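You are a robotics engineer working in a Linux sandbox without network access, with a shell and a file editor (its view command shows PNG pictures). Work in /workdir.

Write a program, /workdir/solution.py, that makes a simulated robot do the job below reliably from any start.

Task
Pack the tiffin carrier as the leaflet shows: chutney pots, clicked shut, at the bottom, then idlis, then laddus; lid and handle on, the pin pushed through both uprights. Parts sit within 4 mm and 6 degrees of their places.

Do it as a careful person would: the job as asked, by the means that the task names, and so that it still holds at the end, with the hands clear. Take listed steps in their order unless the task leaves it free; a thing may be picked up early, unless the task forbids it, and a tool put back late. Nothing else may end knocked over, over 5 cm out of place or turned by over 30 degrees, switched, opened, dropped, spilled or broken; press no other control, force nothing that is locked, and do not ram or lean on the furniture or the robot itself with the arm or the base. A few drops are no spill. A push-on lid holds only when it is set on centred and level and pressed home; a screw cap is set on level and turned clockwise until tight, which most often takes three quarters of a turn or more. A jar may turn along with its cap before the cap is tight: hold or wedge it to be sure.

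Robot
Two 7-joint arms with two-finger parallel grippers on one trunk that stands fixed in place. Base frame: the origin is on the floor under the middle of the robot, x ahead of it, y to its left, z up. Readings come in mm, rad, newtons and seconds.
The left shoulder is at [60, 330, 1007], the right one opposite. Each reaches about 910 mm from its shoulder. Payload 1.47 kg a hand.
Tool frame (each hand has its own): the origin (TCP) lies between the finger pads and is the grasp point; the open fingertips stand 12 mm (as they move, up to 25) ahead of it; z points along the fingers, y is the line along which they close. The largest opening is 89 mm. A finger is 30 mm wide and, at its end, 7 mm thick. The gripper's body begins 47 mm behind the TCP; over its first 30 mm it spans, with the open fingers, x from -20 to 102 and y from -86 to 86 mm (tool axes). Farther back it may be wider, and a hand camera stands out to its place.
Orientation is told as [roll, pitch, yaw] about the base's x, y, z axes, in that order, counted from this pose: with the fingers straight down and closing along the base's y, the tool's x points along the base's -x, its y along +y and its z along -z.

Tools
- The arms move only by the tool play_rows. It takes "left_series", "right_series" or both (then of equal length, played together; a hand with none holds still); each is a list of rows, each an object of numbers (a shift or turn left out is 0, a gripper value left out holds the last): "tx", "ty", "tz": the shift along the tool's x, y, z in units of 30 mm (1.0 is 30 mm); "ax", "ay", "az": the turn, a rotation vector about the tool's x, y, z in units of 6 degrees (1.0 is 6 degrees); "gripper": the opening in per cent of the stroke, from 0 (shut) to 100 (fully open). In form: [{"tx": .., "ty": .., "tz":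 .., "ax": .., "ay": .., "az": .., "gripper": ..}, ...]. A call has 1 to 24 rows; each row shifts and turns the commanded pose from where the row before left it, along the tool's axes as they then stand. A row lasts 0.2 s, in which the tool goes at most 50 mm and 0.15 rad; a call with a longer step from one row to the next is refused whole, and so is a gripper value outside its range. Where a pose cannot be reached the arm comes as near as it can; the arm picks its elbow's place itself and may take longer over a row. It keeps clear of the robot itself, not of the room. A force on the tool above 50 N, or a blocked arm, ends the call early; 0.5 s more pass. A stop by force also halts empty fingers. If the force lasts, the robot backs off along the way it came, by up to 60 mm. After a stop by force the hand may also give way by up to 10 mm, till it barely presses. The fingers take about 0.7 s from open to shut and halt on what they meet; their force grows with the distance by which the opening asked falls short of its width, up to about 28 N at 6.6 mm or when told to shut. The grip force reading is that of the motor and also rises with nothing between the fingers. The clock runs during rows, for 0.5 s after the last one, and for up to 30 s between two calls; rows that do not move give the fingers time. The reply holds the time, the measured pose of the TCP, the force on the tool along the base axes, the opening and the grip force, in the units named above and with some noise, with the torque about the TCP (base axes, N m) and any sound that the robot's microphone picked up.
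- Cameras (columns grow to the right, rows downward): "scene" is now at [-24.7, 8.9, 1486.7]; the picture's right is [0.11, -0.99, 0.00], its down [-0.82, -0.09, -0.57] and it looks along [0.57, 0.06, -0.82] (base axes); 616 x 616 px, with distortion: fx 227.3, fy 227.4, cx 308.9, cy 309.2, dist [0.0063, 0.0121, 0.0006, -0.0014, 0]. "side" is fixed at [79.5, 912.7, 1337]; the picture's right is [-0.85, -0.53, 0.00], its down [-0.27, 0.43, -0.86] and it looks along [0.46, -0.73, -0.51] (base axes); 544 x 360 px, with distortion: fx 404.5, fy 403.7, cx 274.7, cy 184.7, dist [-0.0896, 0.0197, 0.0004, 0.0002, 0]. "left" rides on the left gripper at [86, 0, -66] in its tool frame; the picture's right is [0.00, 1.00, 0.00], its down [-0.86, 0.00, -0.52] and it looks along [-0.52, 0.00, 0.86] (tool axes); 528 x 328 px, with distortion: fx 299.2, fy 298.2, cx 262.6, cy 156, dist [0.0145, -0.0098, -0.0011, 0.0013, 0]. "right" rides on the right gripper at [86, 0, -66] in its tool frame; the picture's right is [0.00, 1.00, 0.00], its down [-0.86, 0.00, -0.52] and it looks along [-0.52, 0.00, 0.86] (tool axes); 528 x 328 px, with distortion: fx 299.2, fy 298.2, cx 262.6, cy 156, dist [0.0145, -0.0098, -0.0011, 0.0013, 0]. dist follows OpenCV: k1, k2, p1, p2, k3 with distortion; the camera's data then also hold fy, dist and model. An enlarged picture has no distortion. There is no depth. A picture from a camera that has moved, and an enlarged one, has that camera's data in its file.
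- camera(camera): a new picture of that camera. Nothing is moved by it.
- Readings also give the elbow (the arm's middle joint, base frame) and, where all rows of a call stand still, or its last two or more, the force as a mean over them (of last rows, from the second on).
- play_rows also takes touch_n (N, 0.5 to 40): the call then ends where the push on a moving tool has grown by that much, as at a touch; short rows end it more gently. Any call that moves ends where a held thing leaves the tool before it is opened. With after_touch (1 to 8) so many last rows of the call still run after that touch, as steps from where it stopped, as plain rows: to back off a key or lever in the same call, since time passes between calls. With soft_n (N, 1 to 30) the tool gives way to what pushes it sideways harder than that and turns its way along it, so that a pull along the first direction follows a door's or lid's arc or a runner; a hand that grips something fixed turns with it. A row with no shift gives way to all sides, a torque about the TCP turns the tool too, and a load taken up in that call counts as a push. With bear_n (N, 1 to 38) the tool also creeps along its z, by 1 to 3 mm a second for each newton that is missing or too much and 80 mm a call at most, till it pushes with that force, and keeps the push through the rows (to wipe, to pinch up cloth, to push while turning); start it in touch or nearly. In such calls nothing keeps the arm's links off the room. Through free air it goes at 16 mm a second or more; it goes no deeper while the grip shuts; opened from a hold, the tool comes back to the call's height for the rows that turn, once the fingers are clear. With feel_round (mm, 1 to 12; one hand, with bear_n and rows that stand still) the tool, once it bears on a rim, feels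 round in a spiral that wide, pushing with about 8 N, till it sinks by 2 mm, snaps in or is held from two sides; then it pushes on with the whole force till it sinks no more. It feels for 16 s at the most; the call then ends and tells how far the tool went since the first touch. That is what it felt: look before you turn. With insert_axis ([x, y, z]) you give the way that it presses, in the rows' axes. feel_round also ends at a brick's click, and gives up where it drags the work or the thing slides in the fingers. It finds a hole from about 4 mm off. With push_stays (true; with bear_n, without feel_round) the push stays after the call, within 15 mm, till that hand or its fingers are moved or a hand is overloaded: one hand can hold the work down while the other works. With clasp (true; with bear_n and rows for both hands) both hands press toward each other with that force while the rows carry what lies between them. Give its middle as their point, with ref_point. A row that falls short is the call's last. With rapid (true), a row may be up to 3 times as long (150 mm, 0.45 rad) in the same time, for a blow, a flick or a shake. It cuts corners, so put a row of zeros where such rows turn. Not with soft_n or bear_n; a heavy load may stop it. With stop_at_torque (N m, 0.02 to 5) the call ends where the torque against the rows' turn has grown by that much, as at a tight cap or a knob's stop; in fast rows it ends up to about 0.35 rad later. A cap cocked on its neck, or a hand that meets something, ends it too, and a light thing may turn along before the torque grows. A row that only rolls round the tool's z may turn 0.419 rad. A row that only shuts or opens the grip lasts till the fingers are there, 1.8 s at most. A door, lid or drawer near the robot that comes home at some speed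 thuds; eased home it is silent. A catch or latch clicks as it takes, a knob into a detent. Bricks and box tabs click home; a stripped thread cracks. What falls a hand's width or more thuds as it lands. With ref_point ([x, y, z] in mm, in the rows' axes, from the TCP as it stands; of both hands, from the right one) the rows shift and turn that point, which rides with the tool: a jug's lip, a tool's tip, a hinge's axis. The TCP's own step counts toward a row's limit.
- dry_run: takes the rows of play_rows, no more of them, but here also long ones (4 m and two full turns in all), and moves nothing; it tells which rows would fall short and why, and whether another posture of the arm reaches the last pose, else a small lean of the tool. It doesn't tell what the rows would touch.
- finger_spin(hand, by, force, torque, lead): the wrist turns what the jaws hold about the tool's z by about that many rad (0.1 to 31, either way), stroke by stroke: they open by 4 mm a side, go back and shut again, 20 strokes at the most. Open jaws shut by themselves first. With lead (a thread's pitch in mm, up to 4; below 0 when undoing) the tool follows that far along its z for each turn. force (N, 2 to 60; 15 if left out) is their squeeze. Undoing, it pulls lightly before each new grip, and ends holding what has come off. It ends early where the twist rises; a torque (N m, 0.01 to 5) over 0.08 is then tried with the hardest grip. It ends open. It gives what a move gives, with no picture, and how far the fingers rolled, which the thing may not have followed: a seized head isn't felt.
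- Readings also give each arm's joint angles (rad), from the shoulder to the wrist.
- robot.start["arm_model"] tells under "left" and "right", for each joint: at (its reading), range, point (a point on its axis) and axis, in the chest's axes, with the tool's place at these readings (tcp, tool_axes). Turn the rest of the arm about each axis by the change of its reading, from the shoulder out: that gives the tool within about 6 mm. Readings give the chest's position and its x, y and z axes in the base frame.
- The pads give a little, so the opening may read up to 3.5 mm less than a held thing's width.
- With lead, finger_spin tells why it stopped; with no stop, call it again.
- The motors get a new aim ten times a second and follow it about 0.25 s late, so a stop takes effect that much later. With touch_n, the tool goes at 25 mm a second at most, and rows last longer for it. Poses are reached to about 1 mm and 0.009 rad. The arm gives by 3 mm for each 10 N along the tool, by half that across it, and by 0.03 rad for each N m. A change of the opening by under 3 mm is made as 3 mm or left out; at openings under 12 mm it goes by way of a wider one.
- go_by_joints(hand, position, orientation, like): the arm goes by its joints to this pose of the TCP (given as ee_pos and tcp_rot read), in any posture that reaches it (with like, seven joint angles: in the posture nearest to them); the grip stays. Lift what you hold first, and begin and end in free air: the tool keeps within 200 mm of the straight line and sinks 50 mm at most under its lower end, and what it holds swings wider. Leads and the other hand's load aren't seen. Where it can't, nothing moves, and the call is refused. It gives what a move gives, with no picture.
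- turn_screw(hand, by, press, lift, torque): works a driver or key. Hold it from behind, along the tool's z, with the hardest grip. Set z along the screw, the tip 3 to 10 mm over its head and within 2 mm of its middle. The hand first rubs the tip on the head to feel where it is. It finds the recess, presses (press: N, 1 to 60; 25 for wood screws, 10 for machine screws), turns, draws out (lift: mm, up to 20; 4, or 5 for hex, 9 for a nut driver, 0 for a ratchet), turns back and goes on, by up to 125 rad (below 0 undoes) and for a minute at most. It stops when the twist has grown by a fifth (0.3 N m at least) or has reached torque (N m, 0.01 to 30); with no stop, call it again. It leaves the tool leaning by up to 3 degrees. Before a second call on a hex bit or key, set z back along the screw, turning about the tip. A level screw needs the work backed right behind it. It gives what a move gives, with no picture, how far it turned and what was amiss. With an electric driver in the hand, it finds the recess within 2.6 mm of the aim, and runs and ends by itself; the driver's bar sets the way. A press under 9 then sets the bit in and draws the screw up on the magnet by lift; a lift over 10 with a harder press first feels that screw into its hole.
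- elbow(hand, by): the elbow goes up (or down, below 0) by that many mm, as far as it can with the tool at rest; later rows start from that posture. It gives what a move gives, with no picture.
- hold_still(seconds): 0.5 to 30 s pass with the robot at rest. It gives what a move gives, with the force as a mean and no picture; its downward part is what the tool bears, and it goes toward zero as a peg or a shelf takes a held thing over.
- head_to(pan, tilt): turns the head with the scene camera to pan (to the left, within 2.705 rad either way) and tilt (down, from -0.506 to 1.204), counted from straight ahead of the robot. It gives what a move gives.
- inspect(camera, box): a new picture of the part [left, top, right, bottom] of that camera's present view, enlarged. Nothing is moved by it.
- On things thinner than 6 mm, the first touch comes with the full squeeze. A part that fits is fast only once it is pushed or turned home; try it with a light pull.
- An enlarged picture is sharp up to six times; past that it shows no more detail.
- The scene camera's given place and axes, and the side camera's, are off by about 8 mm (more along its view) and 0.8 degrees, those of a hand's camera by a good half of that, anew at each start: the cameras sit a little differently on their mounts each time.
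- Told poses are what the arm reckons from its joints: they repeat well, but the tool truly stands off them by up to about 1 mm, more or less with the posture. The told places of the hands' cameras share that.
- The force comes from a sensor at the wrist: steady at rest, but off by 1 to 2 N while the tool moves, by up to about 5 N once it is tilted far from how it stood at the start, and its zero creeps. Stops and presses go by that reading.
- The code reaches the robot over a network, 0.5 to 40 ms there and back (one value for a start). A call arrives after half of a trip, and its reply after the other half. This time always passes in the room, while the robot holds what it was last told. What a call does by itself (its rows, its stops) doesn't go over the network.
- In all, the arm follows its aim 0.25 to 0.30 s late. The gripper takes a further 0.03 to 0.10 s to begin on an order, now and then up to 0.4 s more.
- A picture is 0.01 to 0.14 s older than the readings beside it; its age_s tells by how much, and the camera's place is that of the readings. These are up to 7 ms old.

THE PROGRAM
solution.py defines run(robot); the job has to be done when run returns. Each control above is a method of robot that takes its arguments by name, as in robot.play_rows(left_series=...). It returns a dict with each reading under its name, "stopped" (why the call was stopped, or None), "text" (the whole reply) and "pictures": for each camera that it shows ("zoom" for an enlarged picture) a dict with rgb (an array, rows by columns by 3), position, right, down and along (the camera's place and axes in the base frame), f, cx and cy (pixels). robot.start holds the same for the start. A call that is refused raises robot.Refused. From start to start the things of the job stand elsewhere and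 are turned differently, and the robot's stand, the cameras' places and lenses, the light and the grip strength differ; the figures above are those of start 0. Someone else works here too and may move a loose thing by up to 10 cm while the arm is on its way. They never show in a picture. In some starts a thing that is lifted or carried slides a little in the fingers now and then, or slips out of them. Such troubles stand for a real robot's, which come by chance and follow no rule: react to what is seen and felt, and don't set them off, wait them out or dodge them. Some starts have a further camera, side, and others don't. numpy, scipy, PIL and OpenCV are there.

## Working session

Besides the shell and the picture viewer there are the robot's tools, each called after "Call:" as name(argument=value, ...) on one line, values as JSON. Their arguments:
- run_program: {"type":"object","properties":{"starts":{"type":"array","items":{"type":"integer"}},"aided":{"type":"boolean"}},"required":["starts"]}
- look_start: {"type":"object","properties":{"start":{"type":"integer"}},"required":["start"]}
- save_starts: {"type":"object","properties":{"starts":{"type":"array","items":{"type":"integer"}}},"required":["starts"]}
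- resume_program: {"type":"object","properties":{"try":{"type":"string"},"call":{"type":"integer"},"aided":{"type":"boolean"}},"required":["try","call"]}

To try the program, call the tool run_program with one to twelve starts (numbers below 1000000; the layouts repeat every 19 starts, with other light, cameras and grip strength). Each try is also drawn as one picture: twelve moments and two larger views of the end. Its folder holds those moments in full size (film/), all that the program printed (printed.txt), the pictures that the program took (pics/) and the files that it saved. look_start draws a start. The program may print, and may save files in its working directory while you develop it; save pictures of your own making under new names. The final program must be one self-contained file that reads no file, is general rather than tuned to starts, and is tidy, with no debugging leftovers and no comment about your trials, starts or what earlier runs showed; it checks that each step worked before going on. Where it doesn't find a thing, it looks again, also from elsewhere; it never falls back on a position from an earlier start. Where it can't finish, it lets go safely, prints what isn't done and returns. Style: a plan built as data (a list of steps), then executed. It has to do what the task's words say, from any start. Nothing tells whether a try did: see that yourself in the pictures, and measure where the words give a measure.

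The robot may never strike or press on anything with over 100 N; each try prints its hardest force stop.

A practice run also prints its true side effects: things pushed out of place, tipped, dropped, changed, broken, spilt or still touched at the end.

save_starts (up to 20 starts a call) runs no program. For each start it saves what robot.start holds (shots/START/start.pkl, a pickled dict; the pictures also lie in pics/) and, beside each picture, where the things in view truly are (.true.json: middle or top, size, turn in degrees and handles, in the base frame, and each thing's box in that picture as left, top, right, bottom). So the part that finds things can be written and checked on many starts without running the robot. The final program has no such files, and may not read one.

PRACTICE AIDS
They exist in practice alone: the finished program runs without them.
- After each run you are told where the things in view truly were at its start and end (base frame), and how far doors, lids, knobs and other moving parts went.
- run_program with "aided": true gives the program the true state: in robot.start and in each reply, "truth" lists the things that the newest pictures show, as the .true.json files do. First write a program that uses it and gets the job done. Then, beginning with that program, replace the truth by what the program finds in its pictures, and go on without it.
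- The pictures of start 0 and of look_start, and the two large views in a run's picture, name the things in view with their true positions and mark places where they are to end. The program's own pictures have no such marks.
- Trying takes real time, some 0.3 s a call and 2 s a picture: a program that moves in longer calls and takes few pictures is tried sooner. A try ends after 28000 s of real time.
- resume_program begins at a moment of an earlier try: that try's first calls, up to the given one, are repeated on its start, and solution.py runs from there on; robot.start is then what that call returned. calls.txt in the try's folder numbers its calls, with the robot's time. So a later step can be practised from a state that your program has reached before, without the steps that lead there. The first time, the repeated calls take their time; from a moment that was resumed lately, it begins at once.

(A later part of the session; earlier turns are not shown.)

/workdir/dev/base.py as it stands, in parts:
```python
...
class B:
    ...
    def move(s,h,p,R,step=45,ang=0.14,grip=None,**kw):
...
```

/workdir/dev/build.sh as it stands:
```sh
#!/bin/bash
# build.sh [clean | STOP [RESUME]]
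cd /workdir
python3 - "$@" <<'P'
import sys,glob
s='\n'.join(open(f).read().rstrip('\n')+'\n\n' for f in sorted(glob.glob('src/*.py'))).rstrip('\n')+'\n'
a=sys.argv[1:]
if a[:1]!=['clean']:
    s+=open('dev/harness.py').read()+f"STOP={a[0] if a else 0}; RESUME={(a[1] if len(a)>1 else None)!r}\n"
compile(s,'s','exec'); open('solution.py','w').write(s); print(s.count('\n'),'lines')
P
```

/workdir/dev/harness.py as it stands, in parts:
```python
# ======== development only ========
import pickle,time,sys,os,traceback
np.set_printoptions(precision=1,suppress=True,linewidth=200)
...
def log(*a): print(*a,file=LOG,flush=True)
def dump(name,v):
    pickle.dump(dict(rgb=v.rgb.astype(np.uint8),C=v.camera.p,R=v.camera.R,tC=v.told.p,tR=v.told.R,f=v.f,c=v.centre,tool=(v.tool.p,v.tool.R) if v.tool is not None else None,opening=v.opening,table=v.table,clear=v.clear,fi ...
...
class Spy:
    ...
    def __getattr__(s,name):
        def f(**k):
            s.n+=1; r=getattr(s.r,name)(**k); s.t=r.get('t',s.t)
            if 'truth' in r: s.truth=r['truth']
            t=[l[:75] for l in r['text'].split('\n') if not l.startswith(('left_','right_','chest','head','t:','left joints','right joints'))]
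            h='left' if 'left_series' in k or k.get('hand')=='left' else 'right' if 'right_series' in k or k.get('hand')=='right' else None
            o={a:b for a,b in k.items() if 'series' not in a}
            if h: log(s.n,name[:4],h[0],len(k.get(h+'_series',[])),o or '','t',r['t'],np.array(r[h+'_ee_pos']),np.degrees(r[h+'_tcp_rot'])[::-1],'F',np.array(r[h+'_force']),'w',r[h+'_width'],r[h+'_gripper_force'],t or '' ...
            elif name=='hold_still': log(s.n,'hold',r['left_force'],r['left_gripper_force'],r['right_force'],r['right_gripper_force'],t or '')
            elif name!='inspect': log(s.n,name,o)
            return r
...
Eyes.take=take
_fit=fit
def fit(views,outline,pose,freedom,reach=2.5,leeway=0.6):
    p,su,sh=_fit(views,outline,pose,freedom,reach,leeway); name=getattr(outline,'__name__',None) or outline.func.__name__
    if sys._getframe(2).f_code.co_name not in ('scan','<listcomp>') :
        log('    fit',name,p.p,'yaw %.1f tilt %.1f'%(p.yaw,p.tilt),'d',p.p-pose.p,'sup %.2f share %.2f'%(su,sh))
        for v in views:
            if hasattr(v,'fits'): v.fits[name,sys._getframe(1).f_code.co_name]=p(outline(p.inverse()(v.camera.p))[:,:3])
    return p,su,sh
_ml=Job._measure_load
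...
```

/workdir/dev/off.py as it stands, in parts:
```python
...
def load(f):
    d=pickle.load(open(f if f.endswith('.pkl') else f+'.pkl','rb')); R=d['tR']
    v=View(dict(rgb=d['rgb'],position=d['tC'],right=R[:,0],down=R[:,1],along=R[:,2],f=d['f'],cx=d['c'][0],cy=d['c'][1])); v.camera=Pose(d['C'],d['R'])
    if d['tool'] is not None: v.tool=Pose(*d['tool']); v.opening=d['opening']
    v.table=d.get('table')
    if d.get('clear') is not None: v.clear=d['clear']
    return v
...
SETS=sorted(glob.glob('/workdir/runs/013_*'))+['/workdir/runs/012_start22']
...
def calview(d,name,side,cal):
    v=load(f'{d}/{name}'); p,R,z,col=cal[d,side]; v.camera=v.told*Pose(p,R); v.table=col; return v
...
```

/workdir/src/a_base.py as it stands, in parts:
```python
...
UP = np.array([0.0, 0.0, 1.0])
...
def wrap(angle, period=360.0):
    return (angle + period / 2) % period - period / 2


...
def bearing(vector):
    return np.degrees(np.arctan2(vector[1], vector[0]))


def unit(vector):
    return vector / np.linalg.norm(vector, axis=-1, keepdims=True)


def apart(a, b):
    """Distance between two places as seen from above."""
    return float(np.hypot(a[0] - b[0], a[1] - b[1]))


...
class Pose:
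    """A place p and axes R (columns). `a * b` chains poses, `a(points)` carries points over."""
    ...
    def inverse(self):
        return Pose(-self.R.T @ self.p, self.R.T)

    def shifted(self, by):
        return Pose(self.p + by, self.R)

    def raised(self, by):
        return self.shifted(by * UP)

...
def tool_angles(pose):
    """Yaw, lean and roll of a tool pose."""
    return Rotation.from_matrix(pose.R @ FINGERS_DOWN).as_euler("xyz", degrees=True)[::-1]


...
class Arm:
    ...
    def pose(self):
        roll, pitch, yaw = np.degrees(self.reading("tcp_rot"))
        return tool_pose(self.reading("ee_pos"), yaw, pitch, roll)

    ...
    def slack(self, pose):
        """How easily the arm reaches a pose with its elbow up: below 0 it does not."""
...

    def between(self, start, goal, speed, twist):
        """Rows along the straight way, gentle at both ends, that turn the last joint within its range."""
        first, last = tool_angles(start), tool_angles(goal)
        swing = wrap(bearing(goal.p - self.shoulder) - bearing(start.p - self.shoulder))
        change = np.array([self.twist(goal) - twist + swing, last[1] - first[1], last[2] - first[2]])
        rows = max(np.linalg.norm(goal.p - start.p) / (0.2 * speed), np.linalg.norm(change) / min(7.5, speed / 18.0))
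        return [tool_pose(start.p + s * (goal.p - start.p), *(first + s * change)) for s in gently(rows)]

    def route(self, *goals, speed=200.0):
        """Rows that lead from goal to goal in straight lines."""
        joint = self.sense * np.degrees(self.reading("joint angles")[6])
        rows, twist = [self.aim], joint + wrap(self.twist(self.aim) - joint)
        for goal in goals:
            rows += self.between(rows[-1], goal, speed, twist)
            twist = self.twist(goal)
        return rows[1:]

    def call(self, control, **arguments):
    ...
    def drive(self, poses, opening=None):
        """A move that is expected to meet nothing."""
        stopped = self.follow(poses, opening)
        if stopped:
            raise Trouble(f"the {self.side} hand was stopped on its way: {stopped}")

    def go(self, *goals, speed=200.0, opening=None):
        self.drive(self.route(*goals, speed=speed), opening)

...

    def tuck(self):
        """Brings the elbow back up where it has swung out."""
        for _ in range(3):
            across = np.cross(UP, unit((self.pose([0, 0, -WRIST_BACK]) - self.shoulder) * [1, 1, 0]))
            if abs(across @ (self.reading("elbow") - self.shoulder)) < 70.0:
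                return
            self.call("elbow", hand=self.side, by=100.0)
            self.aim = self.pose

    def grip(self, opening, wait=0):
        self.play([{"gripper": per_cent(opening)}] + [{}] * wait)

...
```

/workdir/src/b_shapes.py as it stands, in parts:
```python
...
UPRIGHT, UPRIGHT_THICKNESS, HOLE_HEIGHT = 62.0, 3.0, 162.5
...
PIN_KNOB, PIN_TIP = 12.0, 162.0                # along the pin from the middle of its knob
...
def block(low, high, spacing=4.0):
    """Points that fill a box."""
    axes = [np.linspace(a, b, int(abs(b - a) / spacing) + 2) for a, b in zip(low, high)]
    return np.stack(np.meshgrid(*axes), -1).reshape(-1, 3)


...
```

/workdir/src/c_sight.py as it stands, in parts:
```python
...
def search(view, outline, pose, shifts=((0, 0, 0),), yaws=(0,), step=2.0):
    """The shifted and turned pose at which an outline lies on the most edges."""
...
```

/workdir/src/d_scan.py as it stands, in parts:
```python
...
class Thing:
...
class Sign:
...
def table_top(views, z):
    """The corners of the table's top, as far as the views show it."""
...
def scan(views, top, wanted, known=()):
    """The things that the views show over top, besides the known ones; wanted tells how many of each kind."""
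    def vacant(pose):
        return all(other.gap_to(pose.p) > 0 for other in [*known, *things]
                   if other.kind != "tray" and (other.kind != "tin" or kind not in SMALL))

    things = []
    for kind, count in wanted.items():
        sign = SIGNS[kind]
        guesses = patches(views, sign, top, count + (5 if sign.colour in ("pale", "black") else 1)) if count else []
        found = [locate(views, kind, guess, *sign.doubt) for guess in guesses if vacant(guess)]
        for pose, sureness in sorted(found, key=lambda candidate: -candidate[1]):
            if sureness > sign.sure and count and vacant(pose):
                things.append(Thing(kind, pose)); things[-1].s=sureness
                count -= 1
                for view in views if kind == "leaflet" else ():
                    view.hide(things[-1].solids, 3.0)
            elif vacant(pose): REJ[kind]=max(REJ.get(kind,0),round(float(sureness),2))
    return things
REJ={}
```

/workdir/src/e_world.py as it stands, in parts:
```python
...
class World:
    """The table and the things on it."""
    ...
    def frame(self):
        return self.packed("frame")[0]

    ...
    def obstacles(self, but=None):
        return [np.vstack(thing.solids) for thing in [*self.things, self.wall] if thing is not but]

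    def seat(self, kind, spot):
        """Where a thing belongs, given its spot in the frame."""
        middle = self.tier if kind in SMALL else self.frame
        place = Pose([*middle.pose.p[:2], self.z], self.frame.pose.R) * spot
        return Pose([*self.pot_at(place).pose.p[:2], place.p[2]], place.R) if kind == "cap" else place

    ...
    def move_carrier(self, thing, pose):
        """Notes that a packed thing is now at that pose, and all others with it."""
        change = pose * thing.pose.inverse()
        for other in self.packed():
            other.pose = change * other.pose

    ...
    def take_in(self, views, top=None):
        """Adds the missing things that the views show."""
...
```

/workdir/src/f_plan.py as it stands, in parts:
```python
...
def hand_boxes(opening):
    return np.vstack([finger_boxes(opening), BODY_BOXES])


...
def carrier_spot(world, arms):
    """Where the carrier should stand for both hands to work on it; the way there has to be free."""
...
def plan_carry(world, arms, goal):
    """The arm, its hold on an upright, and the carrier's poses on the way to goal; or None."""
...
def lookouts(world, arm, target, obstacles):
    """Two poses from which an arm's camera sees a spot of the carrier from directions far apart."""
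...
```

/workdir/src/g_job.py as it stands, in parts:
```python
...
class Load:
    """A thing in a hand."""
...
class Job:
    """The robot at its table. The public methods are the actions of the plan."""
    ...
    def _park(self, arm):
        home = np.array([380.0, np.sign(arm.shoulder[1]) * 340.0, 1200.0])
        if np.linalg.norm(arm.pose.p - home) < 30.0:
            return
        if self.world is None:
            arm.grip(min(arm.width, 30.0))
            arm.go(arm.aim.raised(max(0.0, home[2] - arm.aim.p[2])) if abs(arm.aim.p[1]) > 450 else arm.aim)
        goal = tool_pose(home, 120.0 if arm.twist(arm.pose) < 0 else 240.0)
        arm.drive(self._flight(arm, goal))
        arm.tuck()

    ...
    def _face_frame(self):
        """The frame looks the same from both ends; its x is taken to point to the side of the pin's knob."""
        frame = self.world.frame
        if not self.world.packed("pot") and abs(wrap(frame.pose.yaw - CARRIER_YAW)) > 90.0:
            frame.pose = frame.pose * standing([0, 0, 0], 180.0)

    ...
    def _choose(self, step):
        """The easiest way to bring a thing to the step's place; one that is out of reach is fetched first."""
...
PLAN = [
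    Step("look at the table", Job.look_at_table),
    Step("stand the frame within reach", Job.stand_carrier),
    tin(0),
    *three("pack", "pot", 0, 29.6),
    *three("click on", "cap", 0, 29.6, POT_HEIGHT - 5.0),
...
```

```bash
cd /workdir; cat /tmp/t5.py; python3 - <<'E'
import re
def sub(f,a,b,n=1):
    s=open(f).read(); assert s.count(a)>=1,(f,a); open(f,'w').write(s.replace(a,b) if n==0 else s.replace(a,b,n))
sub('src/a_base.py','''    def between(self, start, goal, speed, twist):
        """Rows along the straight way, gentle at both ends, that turn the last joint within its range."""
        first, last = tool_angles(start), tool_angles(goal)
        swing = wrap(bearing(goal.p - self.shoulder) - bearing(start.p - self.shoulder))
        change = np.array([self.twist(goal) - twist + swing, last[1] - first[1], last[2] - first[2]])
''','''    def between(self, start, goal, speed, twist):
        """Rows along the straight way, gentle at both ends, that turn the last joint by that twist."""
        first, last = tool_angles(start), tool_angles(goal)
        swing = wrap(bearing(goal.p - self.shoulder) - bearing(start.p - self.shoulder))
        change = np.array([twist + swing, last[1] - first[1], last[2] - first[2]])
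''')
sub('src/a_base.py','''            rows += self.between(rows[-1], goal, speed, twist)
            twist = self.twist(goal)
        return rows[1:]
''','''            change = self.twist(goal) - twist
            change = wrap(change) if abs(wrap(change)) < 15.0 else change
            rows += self.between(rows[-1], goal, speed, change)
            twist += change
        return rows[1:]
''')
sub('src/a_base.py','''    def tuck(self):
''','''    def swing_up(self, height):
        """Lifts the whole arm about its shoulder, and a little outward, till the tool is that high."""
        rows = [self.aim]
        while rows[-1].p[2] < height:
            across = unit(np.cross(rows[-1].p - self.shoulder, UP))
            outward = np.sign(self.shoulder[1]) * (len(rows) < 5) * UP
            turn = Rotation.from_rotvec(1.5 * (across + outward), degrees=True).as_matrix()
            rows.append(Pose(self.shoulder, turn) * rows[-1].shifted(-self.shoulder))
        self.drive(rows[1:])

    def tuck(self):
''')
sub('src/g_job.py','''        if self.world is None:
            arm.grip(min(arm.width, 30.0))
            arm.go(arm.aim.raised(max(0.0, home[2] - arm.aim.p[2])) if abs(arm.aim.p[1]) > 450 else arm.aim)
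''','''        if self.world is None and abs(arm.aim.p[1]) > 450.0:
            arm.swing_up(home[2] + 60.0)       # the hand may hang over the wall beside the table, or behind it
''')
sub('src/d_scan.py','''things.append(Thing(kind, pose)); things[-1].s=sureness''','''things.append(Thing(kind, pose))''')
sub('src/d_scan.py','''            elif vacant(pose): REJ[kind]=max(REJ.get(kind,0),round(float(sureness),2))
    return things
REJ={}''','''    return things''')
open('dev/sub.py','w').write('''def sub(f,a,b):
    f='/workdir/'+(f if '/' in f else 'src/'+f); s=open(f).read(); assert s.count(a)==1,(f,s.count(a),a); open(f,'w').write(s.replace(a,b))
''')
E
cat shots/19/pics/000_scene.true.json | head -c 1200
```

```text
exec(open('/workdir/dev/off.py').read())
cal=pickle.load(open('/tmp/cal.pkl','rb')); ims=[]
for d in SETS:
    if len(sys.argv)>1 and d[-2:] not in sys.argv: continue
    VERBOSE='v' in sys.argv
    H=[calview(d,f'head{k}','scene',cal) for k in range(3)]; t0=time.time(); z=cal[d,'scene'][2]
    top=table_top(H,z); things=scan(H,top,{k:s.count for k,s in SIGNS.items()}); T=truths(pickle.load(open(d+'/truth.pkl','rb'))); bad=[]
    for k,t in T:
        c=[x for x in things if x.kind==k]; f=lambda x: apart(x.pose([74.5,0,0]) if k=='pin' else x.pose.p,t.p)
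        if not c or min(map(f,c))>7 : bad.append((k,t.p)); continue
        x=min(c,key=f)
        if k in('tin','frame','handle') and abs(wrap(x.pose.yaw-t.yaw,180))>4: bad.append((k,'yaw',round(wrap(x.pose.yaw-t.yaw,180))))
    print(d[-2:],round(time.time()-t0,1),len(things),' '.join(f'{x.kind[:3]}{x.s*100:.0f}' for x in things if x.s<.7),bad,{k:v for k,v in REJ.items() if v>0.25},flush=True); REJ.clear()
    ch=Chart([200,-700],[950,780],2.0); im=np.max([v.from_above(ch,z) for v in H],0)[:,:,::-1].astype(np.uint8).copy()
    cv2.polylines(im,[np.int32((top[:,:2]-ch.low)/2)],True,(255,255,0))
    for x in things: cv2.polylines(im,[np.int32((x.footprint-ch.low)/2)],True,(0,255,255))
    ims.append(label(im.transpose(1,0,2)[::-1,::-1],d[-2:]))
sheet(ims,2)
{"time_s": 0.0, "things": [{"name": "tiffin carrier frame", "centre": [632.0, 66.0, 830.0], "size": [127.0, 120.0, 180.0], "yaw": -94.0, "tilt": 0, "foot_top_z": [740.0, 920.0], "box": [293, 245, 329, 293]}, {"name": "tiffin tin", "centre": [727.0, 236.0, 764.0], "size": [134.0, 118.0, 48.0], "yaw": -114.0, "tilt": 0, "foot_top_z": [740.0, 788.0], "box": [260, 245, 289, 271]}, {"name": "tiffin tin", "centre": [700.0, 453.0, 764.0], "size": [134.0, 118.0, 48.0], "yaw": -94.0, "tilt": 0, "foot_top_z": [740.0, 788.0], "box": [208, 247, 234, 272]}, {"name": "tiffin tin", "centre": [532.0, 516.0, 764.0], "size": [134.0, 118.0, 48.0], "yaw": 103.0, "tilt": 0, "foot_top_z": [740.0, 788.0], "box": [176, 272, 213, 302]}, {"name": "green chutney pot", "centre": [510.0, 304.0, 755.0], "size": [44.0, 44.0, 30.0], "yaw": 73.0, "tilt": 0, "foot_top_z": [740.0, 770.0], "box": [240, 291, 253, 304]}, {"name": "small idli", "centre": [739.0, -88.0, 755.0], "size": [48.0, 46.0, 22.0], "yaw": -74.0, "tilt": 0, "foot_top_z": [744.0, 766.0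], "box": [343, 259, 354, 268]}, {"name": "boondi laddu", "centre": [670.0, -113.0, 761.0], "size": [38.0, 36.0, 34.0], "yaw": -74.0, "tilt": 0, "foot_top_z": [744.0, 
```

```bash
cd /workdir; cat > dev/mkworlds.py <<'E'
exec(open('/workdir/dev/off.py').read())
cal=pickle.load(open('/tmp/cal.pkl','rb')); W={}
for d in SETS:
    H=[calview(d,f'head{k}','scene',cal) for k in range(3)]; z=cal[d,'scene'][2]
    w=World(table_top(H,z)); w.take_in(H)
    W[int(d[-2:])]=dict(things=[(t.kind,t.pose.p,t.pose.R,t.packed) for t in w.things],top=w.top)
pickle.dump(W,open('/workdir/dev/worlds.pkl','wb'))
E
cat > dev/plan_test.py <<'E'
exec(open('/workdir/dev/off.py').read())
import re
W=pickle.load(open('/workdir/dev/worlds.pkl','rb')); W={k%19:v for k,v in W.items()}
for f in sorted(glob.glob('/workdir/runs/*/state01.pkl')): W.setdefault(int(re.search(r'start(\d+)',f)[1])%19,pickle.load(open(f,'rb')))
class R: start=pickle.load(open('/workdir/shots/0/start.pkl','rb'))
want=[int(a) for a in sys.argv[1:] if a.isdigit()]
for n in sorted(W):
    if want and n not in want: continue
    d=W[n]; job=Job(R()); w=job.world=World(d['top']); w.things=[Thing(a,Pose(p,Rm),b) for a,p,Rm,b in d['things']]
    out=[]; t0=time.time(); slow=0
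    def pick(move): job.load=Load(move.arm,move.thing,move.grasp.inverse(),None); out.append('FETCH'+move.arm.side[0])
    def setdown(goal): job.load.thing.pose=goal*job.load.inside; job.load=None
    job._pick=pick; job._set_down=setdown
    for step in PLAN[1:-1]:
        t1=time.time()
        try:
            if step.action is Job.stand_carrier:
                goal=carrier_spot(w,job.arms); dist=apart(goal.p,w.frame.pose.p); turn=wrap(goal.yaw-w.frame.pose.yaw,180)
                if dist>1 or abs(turn)>8:
                    plan=plan_carry(w,job.arms,goal)
                    if plan is None: out.append(f'NOCARRY({dist:.0f},{turn:.0f})')
                    else: w.move_carrier(w.frame,plan[2][-1]); out.append(f'[{plan[0].side[0]} {dist:.0f}mm {turn:.0f} -> {goal.p[0]:.0f},{goal.p[1]:.0f}]')
                job._face_frame()
            else:
                m=job._choose(step); m.thing.pose=w.seat(step.kind,step.spot)*m.spin; m.thing.packed=True
                out.append(f'{step.kind[:3]}:{m.arm.side[0]}{m.grasp.tilt:.0f}/{m.cost:.0f}')
                if step.kind=='pin':
                    drawn=Pose([-(PIN_TIP-step.spot.p[0]+UPRIGHT+12),0,0]); tool=w.seat('pin',step.spot)*drawn*m.grasp
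                    hand=np.vstack([tool(block(*c,8.)) for c in hand_boxes(16)]); wa=job.arms[m.arm is job.arms[0]]
                    L=lookouts(w,wa,w.frame.pose([30,0,HOLE_HEIGHT]),[hand,*w.obstacles(but=m.thing)]); out.append(f'slack{m.arm.slack(tool):.0f} '+str([tool_angles(l)[:2].round().tolist() for l in L]))
        except Trouble as e: out.append('!!'+str(e))
        slow=max(slow,time.time()-t1)
    print(n,f'{time.time()-t0:.0f}s/{slow:.0f}',' '.join(out),flush=True)
E
python3 dev/mkworlds.py; timeout 500 python3 dev/plan_test.py 1 2 3
```

```text
1 130s/28 [l 78mm -85 -> 626,56] tin:l0/3 pot:l0/4 pot:l12/7 pot:l12/9 cap:l4/8 cap:l12/12 cap:l12/15 tin:l0/1 idl:r8/16 idl:r16/16 FETCHr idl:l12/10 tin:l10/5 lad:r8/7 lad:r16/9 lad:r4/10 lid:l0/2 han:r14/2 pin:r0/4 slack90 [[-100.0, -10.0], [-140.0, 80.0]]
2 121s/25 [l 104mm -67 -> 605,103] tin:l0/2 pot:l4/5 pot:l12/7 pot:l12/8 cap:l0/8 cap:l12/11 cap:l12/15 tin:l0/2 idl:l8/14 idl:r12/13 FETCHr idl:l8/11 tin:l0/1 lad:l0/6 lad:l16/8 lad:l22/11 lid:l0/1 han:r14/4 pin:r0/4 slack90 [[-100.0, 0.0], [-140.0, 80.0]]
3 108s/13 [l 0mm 88 -> 493,124] tin:l0/1 pot:l0/4 pot:l12/7 pot:l12/8 cap:r4/9 cap:l12/12 cap:l12/15 tin:l0/2 idl:r4/7 idl:r12/9 idl:r12/12 tin:l0/1 lad:r0/3 lad:r8/5 lad:r8/6 lid:l0/1 han:r0/2 pin:r14/5 slack87 [[-140.0, -10.0], [-140.0, 70.0]]
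```

```bash
cd /workdir; python3 - <<'E'
exec(open('dev/sub.py').read())
sub('dev/harness.py',"""        log('    fit',name,p.p,'yaw %.1f tilt %.1f'%(p.yaw,p.tilt),'d',p.p-pose.p,'sup %.2f share %.2f'%(su,sh))""",
"""        log('    fit',name[:-8] or name,p.p,'yaw %.1f tilt %.1f'%(p.yaw,p.tilt),'d',p.p-pose.p,'sup %.2f share %.2f'%(su,sh),versus(p,name))""")
sub('dev/harness.py',"""_fit=fit
""","""_fit=fit
def versus(p,name):
    T=STATE['job'].eyes.robot.truth
    if not T: return ''
    T=T['things'] if isinstance(T,dict) else T; q=p([74.5,0,0]) if name[:3] in('pin','sha') else p.p
    t=min(T,key=lambda t:np.linalg.norm(np.array([*t['centre'][:2],t['foot_top_z'][0]])-q)); e=q-[*t['centre'][:2],t['foot_top_z'][0]]
    return f"ERR {t['name'].split()[-1]} {e} {wrap(p.yaw-t['yaw'],180):.0f} tilt {t['tilt']}" if np.linalg.norm(e)<25 else ''
""")
sub('dev/harness.py',"""if not l.startswith(('left_','right_','chest','head','t:','left joints','right joints'))]""","""if not l.startswith(('left_','right_','chest','head','t:','left joints','right joints','hardest press','stops so far'))]
            t=[re.sub(r'\\((left|right) hand\\): |the force on the tool changed by as much.*','',l) for l in t]""")
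sub('dev/harness.py',"import pickle,","import re,pickle,")
E
dev/build.sh 0
```

```text
1908 lines
```

Call:
run_program(starts=[19,21,49], aided=true)

```text
start 19: the program ran to its end; ended at 899 s after 314 calls; force stops 0; side effects: none; picture: runs/027_start19/film.png
truly, at the start (base frame, mm): tiffin carrier frame middle [632.0, 66.0, 830.0], turned -94.0 degrees; tiffin tin middle [727.0, 236.0, 764.0], turned -114.0 degrees; tiffin tin middle [700.0, 453.0, 764.0], turned -94.0 degrees; tiffin tin middle [532.0, 516.0, 764.0], turned 103.0 degrees; green chutney pot middle [510.0, 304.0, 755.0], turned 73.0 degrees; small idli middle [739.0, -88.0, 755.0], turned -74.0 degrees; boondi laddu middle [670.0, -113.0, 761.0], turned -74.0 degrees; green chutney pot middle [536.0, 184.0, 755.0], turned 71.0 degrees; small idli middle [760.0, -162.0, 755.0], turned -74.0 degrees; boondi laddu middle [690.0, -182.0, 761.0], turned -74.0 degrees; green chutney pot middle [498.0, 88.0, 755.0], turned -150.0 degrees; small idli middle [782.0, -236.0, 755.0], turned -74.0 degrees; boondi laddu middle [710.0, -251.0, 761.0], turned -74.0 degrees; tiffin lid middle [482.0, -44.0, 749.0], turned 0.0 degrees; tiffin handle middle [455.0, -383.0, 769.0], turned -8.0 degrees; tiffin locking pin middle [496.0, -232.0, 756.0], turned -169.0 degrees
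truly, at the end (base frame, mm): tiffin carrier frame middle [592.0, 42.0, 830.0], turned -90.0 degrees; tiffin tin middle [592.0, 43.0, 768.0], turned -91.0 degrees; tiffin tin middle [700.0, 453.0, 764.0], turned -94.0 degrees; tiffin tin middle [532.0, 516.0, 764.0], turned 103.0 degrees; green chutney pot middle [579.0, 18.0, 763.0], turned 134.0 degrees; small idli middle [739.0, -88.0, 755.0], turned -74.0 degrees; boondi laddu middle [670.0, -113.0, 761.0], turned -74.0 degrees; green chutney pot middle [578.0, 70.0, 763.0], turned 10.0 degrees; small idli middle [760.0, -162.0, 755.0], turned -74.0 degrees; boondi laddu middle [690.0, -182.0, 761.0], turned -74.0 degrees; green chutney pot middle [625.0, 42.0, 763.0], turned -91.0 degrees; small idli middle [782.0, -236.0, 755.0], turned -74.0 degrees; boondi laddu middle [710.0, -251.0, 761.0], turned -74.0 degrees; tiffin lid middle [482.0, -44.0, 749.0], turned 0.0 degrees; tiffin handle middle [455.0, -383.0, 769.0], turned -8.0 degrees; tiffin locking pin middle [496.0, -232.0, 756.0], turned -169.0 degrees
click on cap 1: the cap does not go down into its place
click on cap 1: no hand can bring the cap to its place
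click on cap 1: the cap is not where it was
click on cap 1: no hand can bring the cap to its place
click on cap 1: no hand can bring the cap to its place
Not done: click on cap 1; click on cap 2; click on cap 3; stand the carrier within reach of the tray; put tin 2 in the frame; pack idli 1; pack idli 2; pack idli 3; put tin 3 in the frame; pack laddu 1; pack laddu 2; pack laddu 3; put the lid on; put the handle on; push the pin through; clear the hands

start 21: the program ran to its end; ended at 363 s after 159 calls; force stops 0; side effects: none; picture: runs/027_start21/film.png
truly, at the start (base frame, mm): tiffin carrier frame middle [706.0, 133.0, 830.0], turned 157.0 degrees; tiffin tin middle [684.0, 308.0, 764.0], turned -78.0 degrees; tiffin tin middle [657.0, 524.0, 764.0], turned -130.0 degrees; tiffin tin middle [462.0, 561.0, 764.0], turned -30.0 degrees; green chutney pot middle [550.0, 340.0, 755.0], turned -113.0 degrees; small idli middle [714.0, -6.0, 755.0], turned -88.0 degrees; boondi laddu middle [641.0, -14.0, 761.0], turned -88.0 degrees; green chutney pot middle [502.0, 258.0, 755.0], turned -58.0 degrees; small idli middle [717.0, -83.0, 755.0], turned -88.0 degrees; boondi laddu middle [644.0, -86.0, 761.0], turned -88.0 degrees; green chutney pot middle [558.0, 184.0, 755.0], turned -8.0 degrees; small idli middle [720.0, -160.0, 755.0], turned -88.0 degrees; boondi laddu middle [647.0, -157.0, 761.0], turned -88.0 degrees; tiffin lid middle [498.0, 30.0, 749.0], turned -95.0 degrees; tiffin handle middle [651.0, -275.0, 769.0], turned -179.0 degrees; tiffin locking pin middle [504.0, -252.0, 756.0], turned 177.0 degrees
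truly, at the end (base frame, mm): tiffin carrier frame middle [611.0, 102.0, 830.0], turned 89.0 degrees; tiffin tin middle [612.0, 101.0, 768.0], turned 89.0 degrees; tiffin tin middle [657.0, 524.0, 764.0], turned -130.0 degrees; tiffin tin middle [462.0, 561.0, 764.0], turned -30.0 degrees; green chutney pot middle [547.0, 345.0, 755.0], turned -109.0 degrees; small idli middle [714.0, -6.0, 755.0], turned -88.0 degrees; boondi laddu middle [641.0, -14.0, 761.0], turned -88.0 degrees; green chutney pot middle [599.0, 125.0, 763.0], turned -104.0 degrees; small idli middle [717.0, -83.0, 755.0], turned -88.0 degrees; boondi laddu middle [644.0, -86.0, 761.0], turned -88.0 degrees; green chutney pot middle [644.0, 100.0, 763.0], turned 52.0 degrees; small idli middle [720.0, -160.0, 755.0], turned -88.0 degrees; boondi laddu middle [647.0, -157.0, 761.0], turned -88.0 degrees; tiffin lid middle [498.0, 30.0, 749.0], turned -95.0 degrees; tiffin handle middle [651.0, -275.0, 769.0], turned -179.0 degrees; tiffin locking pin middle [504.0, -252.0, 756.0], turned 177.0 degrees
pack pot 3: the carrier is not where it was
pack pot 3: the carrier is not where it was
pack pot 3: the carrier is not where it was
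pack pot 3: the left hand was stopped on its way: stopped in row 15 (left hand): the held thing left the tool; the commanded pose is now the measured one
pack pot 3: the carrier is not where it was
Not done: pack pot 3; click on cap 1; click on cap 2; click on cap 3; stand the carrier within reach of the tray; put tin 2 in the frame; pack idli 1; pack idli 2; pack idli 3; put tin 3 in the frame; pack laddu 1; pack laddu 2; pack laddu 3; put the lid on; put the handle on; push the pin through; clear the hands

start 49: the program ran to its end; ended at 534 s after 255 calls; force stops 0; side effects: none; picture: runs/027_start49/film.png
truly, at the start (base frame, mm): tiffin carrier frame middle [739.0, 13.0, 830.0], turned 96.0 degrees; tiffin tin middle [698.0, 204.0, 764.0], turned -87.0 degrees; tiffin tin middle [716.0, 405.0, 764.0], turned -168.0 degrees; tiffin tin middle [524.0, 457.0, 764.0], turned -148.0 degrees; green chutney pot middle [569.0, 96.0, 755.0], turned 11.0 degrees; small idli middle [743.0, -163.0, 755.0], turned -105.0 degrees; boondi laddu middle [671.0, -150.0, 761.0], turned -105.0 degrees; green chutney pot middle [528.0, 170.0, 755.0], turned -105.0 degrees; small idli middle [724.0, -238.0, 755.0], turned -105.0 degrees; boondi laddu middle [653.0, -219.0, 761.0], turned -105.0 degrees; green chutney pot middle [500.0, 32.0, 755.0], turned -178.0 degrees; small idli middle [704.0, -312.0, 755.0], turned -105.0 degrees; boondi laddu middle [635.0, -289.0, 761.0], turned -105.0 degrees; tiffin lid middle [465.0, -98.0, 749.0], turned -14.0 degrees; tiffin handle middle [521.0, -308.0, 769.0], turned -56.0 degrees; tiffin locking pin middle [402.0, -286.0, 756.0], turned 179.0 degrees
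truly, at the end (base frame, mm): tiffin carrier frame middle [599.0, -5.0, 830.0], turned 91.0 degrees; tiffin tin middle [600.0, -7.0, 768.0], turned -89.0 degrees; tiffin tin middle [716.0, 405.0, 764.0], turned -168.0 degrees; tiffin tin middle [524.0, 457.0, 764.0], turned -148.0 degrees; green chutney pot middle [633.0, -7.0, 763.0], turned 102.0 degrees; small idli middle [743.0, -163.0, 755.0], turned -105.0 degrees; boondi laddu middle [671.0, -150.0, 761.0], turned -105.0 degrees; green chutney pot middle [585.0, -32.0, 763.0], turned -28.0 degrees; small idli middle [724.0, -238.0, 755.0], turned -105.0 degrees; boondi laddu middle [653.0, -219.0, 761.0], turned -105.0 degrees; green chutney pot middle [585.0, 17.0, 763.0], turned 155.0 degrees; small idli middle [704.0, -312.0, 755.0], turned -105.0 degrees; boondi laddu middle [635.0, -289.0, 761.0], turned -105.0 degrees; tiffin lid middle [465.0, -98.0, 749.0], turned -14.0 degrees; tiffin handle middle [521.0, -308.0, 769.0], turned -56.0 degrees; tiffin locking pin middle [402.0, -286.0, 756.0], turned 179.0 degrees
click on cap 1: the cap does not go down into its place
click on cap 1: the cap does not go down into its place
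click on cap 1: the cap does not go down into its place
click on cap 1: the cap does not go down into its place
click on cap 1: the carrier is not where it was
Not done: click on cap 1; click on cap 2; click on cap 3; stand the carrier within reach of the tray; put tin 2 in the frame; pack idli 1; pack idli 2; pack idli 3; put tin 3 in the frame; pack laddu 1; pack laddu 2; pack laddu 3; put the lid on; put the handle on; push the pin through; clear the hands
```

```bash
cd /workdir; cat > dev/lg.sh <<'E'
#!/bin/bash
# lg.sh RUN_START fromstep [maxlines]
awk -v s="$2" '/^=====/{on=($2==s)} on' /workdir/runs/$1/log.txt | sed -e 's/  */ /g; s/\[ /[/g; s/ \]/]/g; s/'"'touch_n': "'/T/; s/ tilt 0\.0//; s/ tilt 0$//; s/ share/ sh/' | grep -v ' PIC ' | cut -c1-${4:-170} | head -${3:-60}
E
chmod +x dev/lg.sh; dev/lg.sh 027_start49 2; dev/lg.sh 027_start49 5; dev/lg.sh 027_start49 6 42
```

```text
===== 2 put tin 1 in the frame call 48 t 93.5 cpu 21
 plan tin [695.5 205. 738.6] ('left', array([109.8, 0. , 0.]), array([105.9, 0. , 0.]), np.float64(2.4)) 0.3 s
49 play l 13 t 97.3 [545. -20.4 981.1] [105.7 -0.2 -0.2] F [-0.1 0.3 -0.1] w 60.0 0.1 
 fit disc [600.5 -3.8 738.6] yaw -89.1 d [-0.7 -0.2 0.] sup 0.92 sh 1.00 ERR frame [-1.5 1.2 -1.4] -0
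 fit upright [600.5 -3.8 738.6] yaw -88.9 d [0. 0. 0.] sup 0.59 sh 0.75 ERR frame [-1.5 1.2 -1.4] 0
51 play l 13 t 100.6 [641.2 184.8 842.1] [109.8 0. -0.1] F [0. 0.2 -0.2] w 28.1 0.0 
 fit rim [697.1 205.4 738.6] yaw -85.2 d [0.1 0.4 0.] sup 0.69 sh 0.89 ERR tin [-0.9 1.4 -1.4] 2
 fit tin [697.1 205.4 738.6] yaw -86.7 d [0. 0. 0.] sup 0.64 sh 0.91 ERR tin [-0.9 1.4 -1.4] 0
53 play l 10 {T4.0} t 104.1 [642.6 187.7 787.1] [108.3 -0.1 0.] F [0. 0.2 -0.2] w 28.1 0.1 
54 play l 2 t 105.5 [642.6 187.6 787.4] [108.2 0. 0.] F [0.2 -0.1 0.2] w 5.3 26.6 
55 play l 5 t 107.1 [642.5 188. 842.] [108.3 -0.1 0.1] F [0. 0. -1.5] w 5.3 26.5 
56 play l 14 t 110.5 [546.1 -19.8 980.3] [106.2 0. 0.1] F [0.1 0. -1.2] w 5.3 26.0 
 fit tin [599.9 -2.6 930.2] yaw -88.1 tilt 0.2 d [-0.7 -0. 0.3] sup 0.65 sh 0.38 ERR tin [-0.1 2.4 -1.8] -0
 load moved [-1.7 0.7 1.2] turn [0. 0.2 -0.7]
 fit disc [600.4 -3.9 738.6] yaw -88.9 d [-0. -0.1 0.] sup 0.92 sh 0.64 ERR frame [-1.6 1.1 -1.4] 0
 fit upright [600.4 -3.9 738.6] yaw -88.9 d [-0. 0. 0.] sup 0.53 sh 0.50 ERR frame [-1.6 1.1 -1.4] 0
58 play l 1 t 111.5 [547.1 -20.7 980.6] [105.5 0. 0.3] F [0.1 -0.1 -1.2] w 5.3 26.7 
59 play l 1 t 112.3 [545.8 -20. 980.1] [105. -0.5 -0.2] F [0.2 0. -1.5] w 5.3 26.8 
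60 play l 1 t 113.1 [546.9 -21. 981.1] [105. -0.4 -0.2] F [0.1 -0.1 -1.4] w 5.3 26.9 
61 play l 24 {T4.0} t 122.5 [546. -20. 791.3] [105.5 -0.1 -0.1] F [-0.4 0.1 0.] w 5.3 26.6 ['stopped in row 24 ']
62 play l 2 t 123.7 [546. -20. 791.3] [105.5 -0.1 -0.1] F [-0.1 0.1 -0.3] w 20.7 0.1 
63 play l 5 t 125.3 [546. -20.5 845.8] [105.5 -0.2 0.4] F [-0.2 -0.1 -0.4] w 20.7 0.0 
 fit rim [599.6 -4.8 742.6] yaw -88.7 d [-0.5 0. 0.] sup 0.50 sh 0.89 ERR tin [-1.4 1.2 -1.4] 0
 fit tin [599.6 -4.7 742.6] yaw -88.7 d [0. 0.1 0.] sup 0.48 sh 0.92 ERR tin [-1.4 1.3 -1.4] 0
===== 5 pack pot 3 call 96 t 192.9 cpu 38
 plan pot [526.3 169.4 738.6] ('left', array([165., -12., 0.]), array([-116.8, -12. , -0.]), np.float64(8.1)) 7.2 s
97 play l 19 t 204.6 [531.1 167.9 829.6] [164.8 -12.2 0.1] F [-0.3 0.1 0.] w 59.7 0.0 
 fit pot [524.6 170.2 738.6] yaw 0.0 d [-0. 0.8 0.] sup 0.61 sh 1.00 ERR pot [-3.4 0.2 -1.4] -75
99 play l 10 {T4.0} t 208.0 [529.7 169. 776.2] [164.8 -12.1 0.1] F [-0.2 0. 0.1] w 59.7 0.0 
100 play l 2 t 209.8 [529.7 169. 776.4] [164.8 -12.1 0.1] F [-0.3 0.1 0.2] w 44.4 27.8 
101 play l 5 t 211.3 [530.1 169.2 831.5] [164.8 -12.1 0.] F [-0.2 -0.2 -0.9] w 44.4 27.4 
102 play l 19 t 215.8 [589.7 -26.9 968.8] [-117.1 -12.1 0.4] F [-0.4 -0.8 -0.8] w 44.4 27.5 
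 fit pot [586. -32.5 930.2] yaw 78.2 tilt 0.3 d [0.4 3.1 1.3] sup 0.44 sh 0.75 ERR pot [-3. -3.5 -1.8] -75
 load moved [-1.3 -1. 1.1] turn [-0. -0. -0.]
 fit rim [597.3 -6.8 742.6] yaw -86.6 d [0.7 -0.6 0.] sup 0.73 sh 0.60 ERR tin [-3.7 -0.8 -1.4] 2
 fit upright [597.8 -5.9 738.6] yaw -87.8 d [-0.2 -0.3 0.] sup 0.49 sh 0.33 ERR frame [-4.2 -0.9 -1.4] 1
104 play l 6 t 217.7 [586.3 -27.2 839.3] [-118.2 -12.2 -0.1] F [-0.6 -0.6 -0.3] w 44.4 27.6 
 fit pot [582.4 -31.4 801.7] yaw 77.0 tilt 0.2 d [-0.4 -0.1 -0.3] sup 0.43 sh 0.75 ERR pot [-3.6 -2.4 -1.3] -75
 load moved [1. -0.3 -1.1] turn [-0. -0. 0.]
 fit rim [597.8 -6.6 742.6] yaw -87.6 d [0.5 0.2 0.] sup 0.63 sh 0.63 ERR tin [-3.2 -0.6 -1.4] 1
 fit upright [598.4 -6.1 738.6] yaw -89.5 d [0.1 -0.4 0.] sup 0.46 sh 0.14 ERR frame [-3.6 -1.1 -1.4] -0
106 play l 1 t 218.7 [588.5 -26.7 840.7] [-118.2 -12.2 -0.1] F [-0.4 -0.6 -0.4] w 44.4 27.4 
107 play l 1 t 219.5 [589.5 -26.4 838.] [-118.2 -12.2 -0.1] F [-0.5 -0.6 -0.4] w 44.4 27.4 
108 play l 1 t 220.3 [588.5 -26.7 840.] [-117.6 -12.2 -0.1] F [-0.4 -0.7 -0.5] w 44.4 27.7 
109 play l 14 {T4.0} t 224.1 [587.4 -29.1 785.] [-117.8 -11.9 0.2] F [-0.5 -0.6 0.4] w 44.4 27.4 ['stopped in row 13 ']
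110 play l 2 t 225.9 [587.4 -28.2 785.1] [-117.8 -11.9 0.2] F [-0.5 -0.7 0.] w 49.6 0.1 
111 play l 5 t 227.5 [587.2 -28.3 840.3] [-117.8 -11.9 0.2] F [-0.9 -0.6 0.] w 49.6 0.0 
 fit pot [582.4 -34.4 746.6] yaw 77.4 d [0.2 0.5 0.] sup 0.57 sh 1.00 ERR pot [-3.6 -2.4 -1.4] -75
===== 6 click on cap 1 call 112 t 227.5 cpu 46
 plan cap [420.4 37.9 738.6] ('left', array([-105., 8., 0.]), array([-177.8, 8. , 0.]), np.float64(12.2)) 8.7 s
113 play l 18 t 240.6 [419.4 33.5 818.1] [-105.2 8.1 -0.1] F [0.1 0.6 -0.1] w 62.7 0.0 
 fit <lambda> [418.5 36.6 738.6] yaw 0.0 d [-0.3 0.2 0.] sup 0.99 sh 1.00 
115 play l 10 {T4.0} t 244.0 [417.3 31.6 763.8] [-105.2 8.1 -0.1] F [0. 0.7 -0.1] w 62.7 0.1 
116 play l 2 t 245.6 [417.4 31.6 764.7] [-105.2 8. 0.] F [-0.5 1.1 2.6] w 49.6 27.5 
117 play l 5 t 247.2 [417.5 31.6 818.7] [-105.3 8. 0.] F [0.1 0.6 -0.4] w 49.6 27.2 
118 play l 18 t 251.6 [623.3 -5.4 957.7] [-177.8 8.2 -0.1] F [0.1 0.6 -0.2] w 49.6 26.9 
 fit <lambda> [627.6 -5.1 931.4] yaw -72.6 tilt 0.2 d [0.6 0.1 1.5] sup 0.96 sh 0.79 
 load moved [-0.9 -0. 0.1] turn [0. 0. -0.]
 fit rim [598. -6.9 742.6] yaw -87.6 d [0.3 -0.3 0.] sup 0.77 sh 0.68 ERR tin [-2. 0.1 -1.4] 1
 fit upright [598.8 -5.2 738.6] yaw -88.8 d [0.3 0.9 0.] sup 0.61 sh 0.89 ERR frame [-3.2 -0.2 -1.4] 0
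120 play l 5 t 253.4 [624.1 -7.2 852.2] [-178.8 8.2 -0.1] F [0. 0.5 -0.1] w 49.6 27.5 
 fit <lambda> [628.8 -6.8 825.8] yaw -73.6 tilt 0.2 d [0.4 0.2 -0.2] sup 0.82 sh 0.79 
 load moved [0.4 -0.2 0.2] turn [-0. -0. 0.]
 fit rim [597.8 -6.4 742.6] yaw -88.6 d [-0.2 0.5 0.] sup 0.80 sh 0.71 ERR tin [-2.2 0.6 -1.4] 0
 fit upright [598.7 -4.8 738.6] yaw -88.7 d [0.1 -0. 0.] sup 0.71 sh 0.17 ERR frame [-3.3 0.2 -1.4] 0
 fit pot [628.6 -5.5 746.6] yaw 91.0 d [-0. -0.7 0.] sup 0.49 sh 0.55 ERR pot [-3.4 1.5 -1.4] -11
122 play l 1 t 254.4 [622.6 -5.4 852.6] [-179.2 7.7 0.] F [0.9 0.6 0.3] w 49.6 27.2 
123 play l 1 t 255.2 [622.4 -5.9 853.] [-179.3 8. 0.] F [2.3 1.4 0.] w 49.6 26.7 
124 play l 1 t 256.0 [622.2 -6. 853.] [-179.3 8. 0.] F [2.8 1.1 0.6] w 49.6 27.0 
125 play l 14 {T4.0} t 257.2 [621.4 -7.1 849.9] [-179.1 7.9 0.1] F [0.1 0.4 -0.1] w 49.6 26.4 ['stopped in row 2 ']
126 play l 1 t 258.0 [621.8 -6.2 858.3] [-179.1 7.9 0.1] F [0.1 0.4 -0.2] w 49.6 26.7 
 fit <lambda> [625.8 -5.5 831.9] yaw -73.9 tilt 0.2 d [0.9 0.4 1.7] sup 0.88 sh 0.79 
 load moved [-0.5 -0.4 -0.1] turn [-0. 0. 0.]
128 play l 1 t 258.9 [621.8 -6.1 853.] [-179. 7.9 0.1] F [0.2 0.3 -0.2] w 49.6 27.4 
129 play l 1 t 259.7 [622.8 -5.8 853.] [-179. 7.9 0.1] F [0.2 0.5 -0.1] w 49.6 27.1 
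130 play l 1 t 260.5 [622.7 -6.9 852.8] [-179.1 7.9 0.1] F [0. 0.4 -0.1] w 49.6 26.8 
131 play l 14 {T4.0} t 263.4 [623. -6.5 809.7] [-179. 8.4 0.1] F [-0.2 0.3 -0.2] w 49.1 26.7 ['stopped in row 8 ']
132 play l 5 t 265.0 [622.1 -6.7 853.4] [-179. 8.4 0.1] F [0.1 0.4 -0.4] w 49.1 27.0 
 fit <lambda> [628.1 -5.5 822.4] yaw -73.8 tilt 0.4 d [0.3 0.5 -0.3] sup 0.39 sh 0.90 
 load moved [1.1 -0.5 4.8] turn [0. 0. 0.]
!!! TROUBLE the cap does not go down into its place
134 play l 4 t 266.5 [622.4 -6.4 872.6] [-179. 8.4 0.] F [0.2 0.5 -0.3] w 49.1 27.5 
135 play l 23 t 271.7 [416.8 31.2 820.5] [-105.2 8. -0.1] F [0.1 0.7 -0.3] w 49.1 26.9 
136 play l 12 {T4.0} t 275.6 [417.5 32.1 764.7] [-105.2 8. -0.1] F [0.1 0.7 0.7] w 49.1 26.5 ['stopped in row 12 ']
137 play l 2 t 276.8 [417.4 32.1 764.6] [-105.2 8. -0.1] F [0.3 0.8 -0.2] w 53.2 0.0 
138 play l 5 t 278.4 [417.8 31.9 819.7] [-105.2 8. -0.1] F [0.3 0.4 -0.2] w 53.2 0.0 
139 play l 18 t 282.6 [380.1 339.8 1199.9] [-119.7 -0.1 -0.1] F [0.1 0. 0.] w 53.2 0.0 
140 elbo l 0 {'hand': 'left', 'by': 100.0} t 283.6 [380.2 339.5 1200.2] [-119.7 0. -0.1] F [0. 0.1 -0.1] w 53.2 0.0 ['left hand out of reach, approached as far as the arm
141 elbo l 0 {'hand': 'left', 'by': 100.0} t 284.8 [380.1 339.4 1200.] [-119.7 0. -0.1] F [0. 0. -0.2] w 53.2 0.0 ['left hand out of reach, approached as far as the arm c
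 fit rim [596.8 -5.7 742.6] yaw -88.6 d [0.4 -0.8 0.] sup 0.81 sh 0.33 ERR tin [-2.2 1.3 -1.4] 1
```

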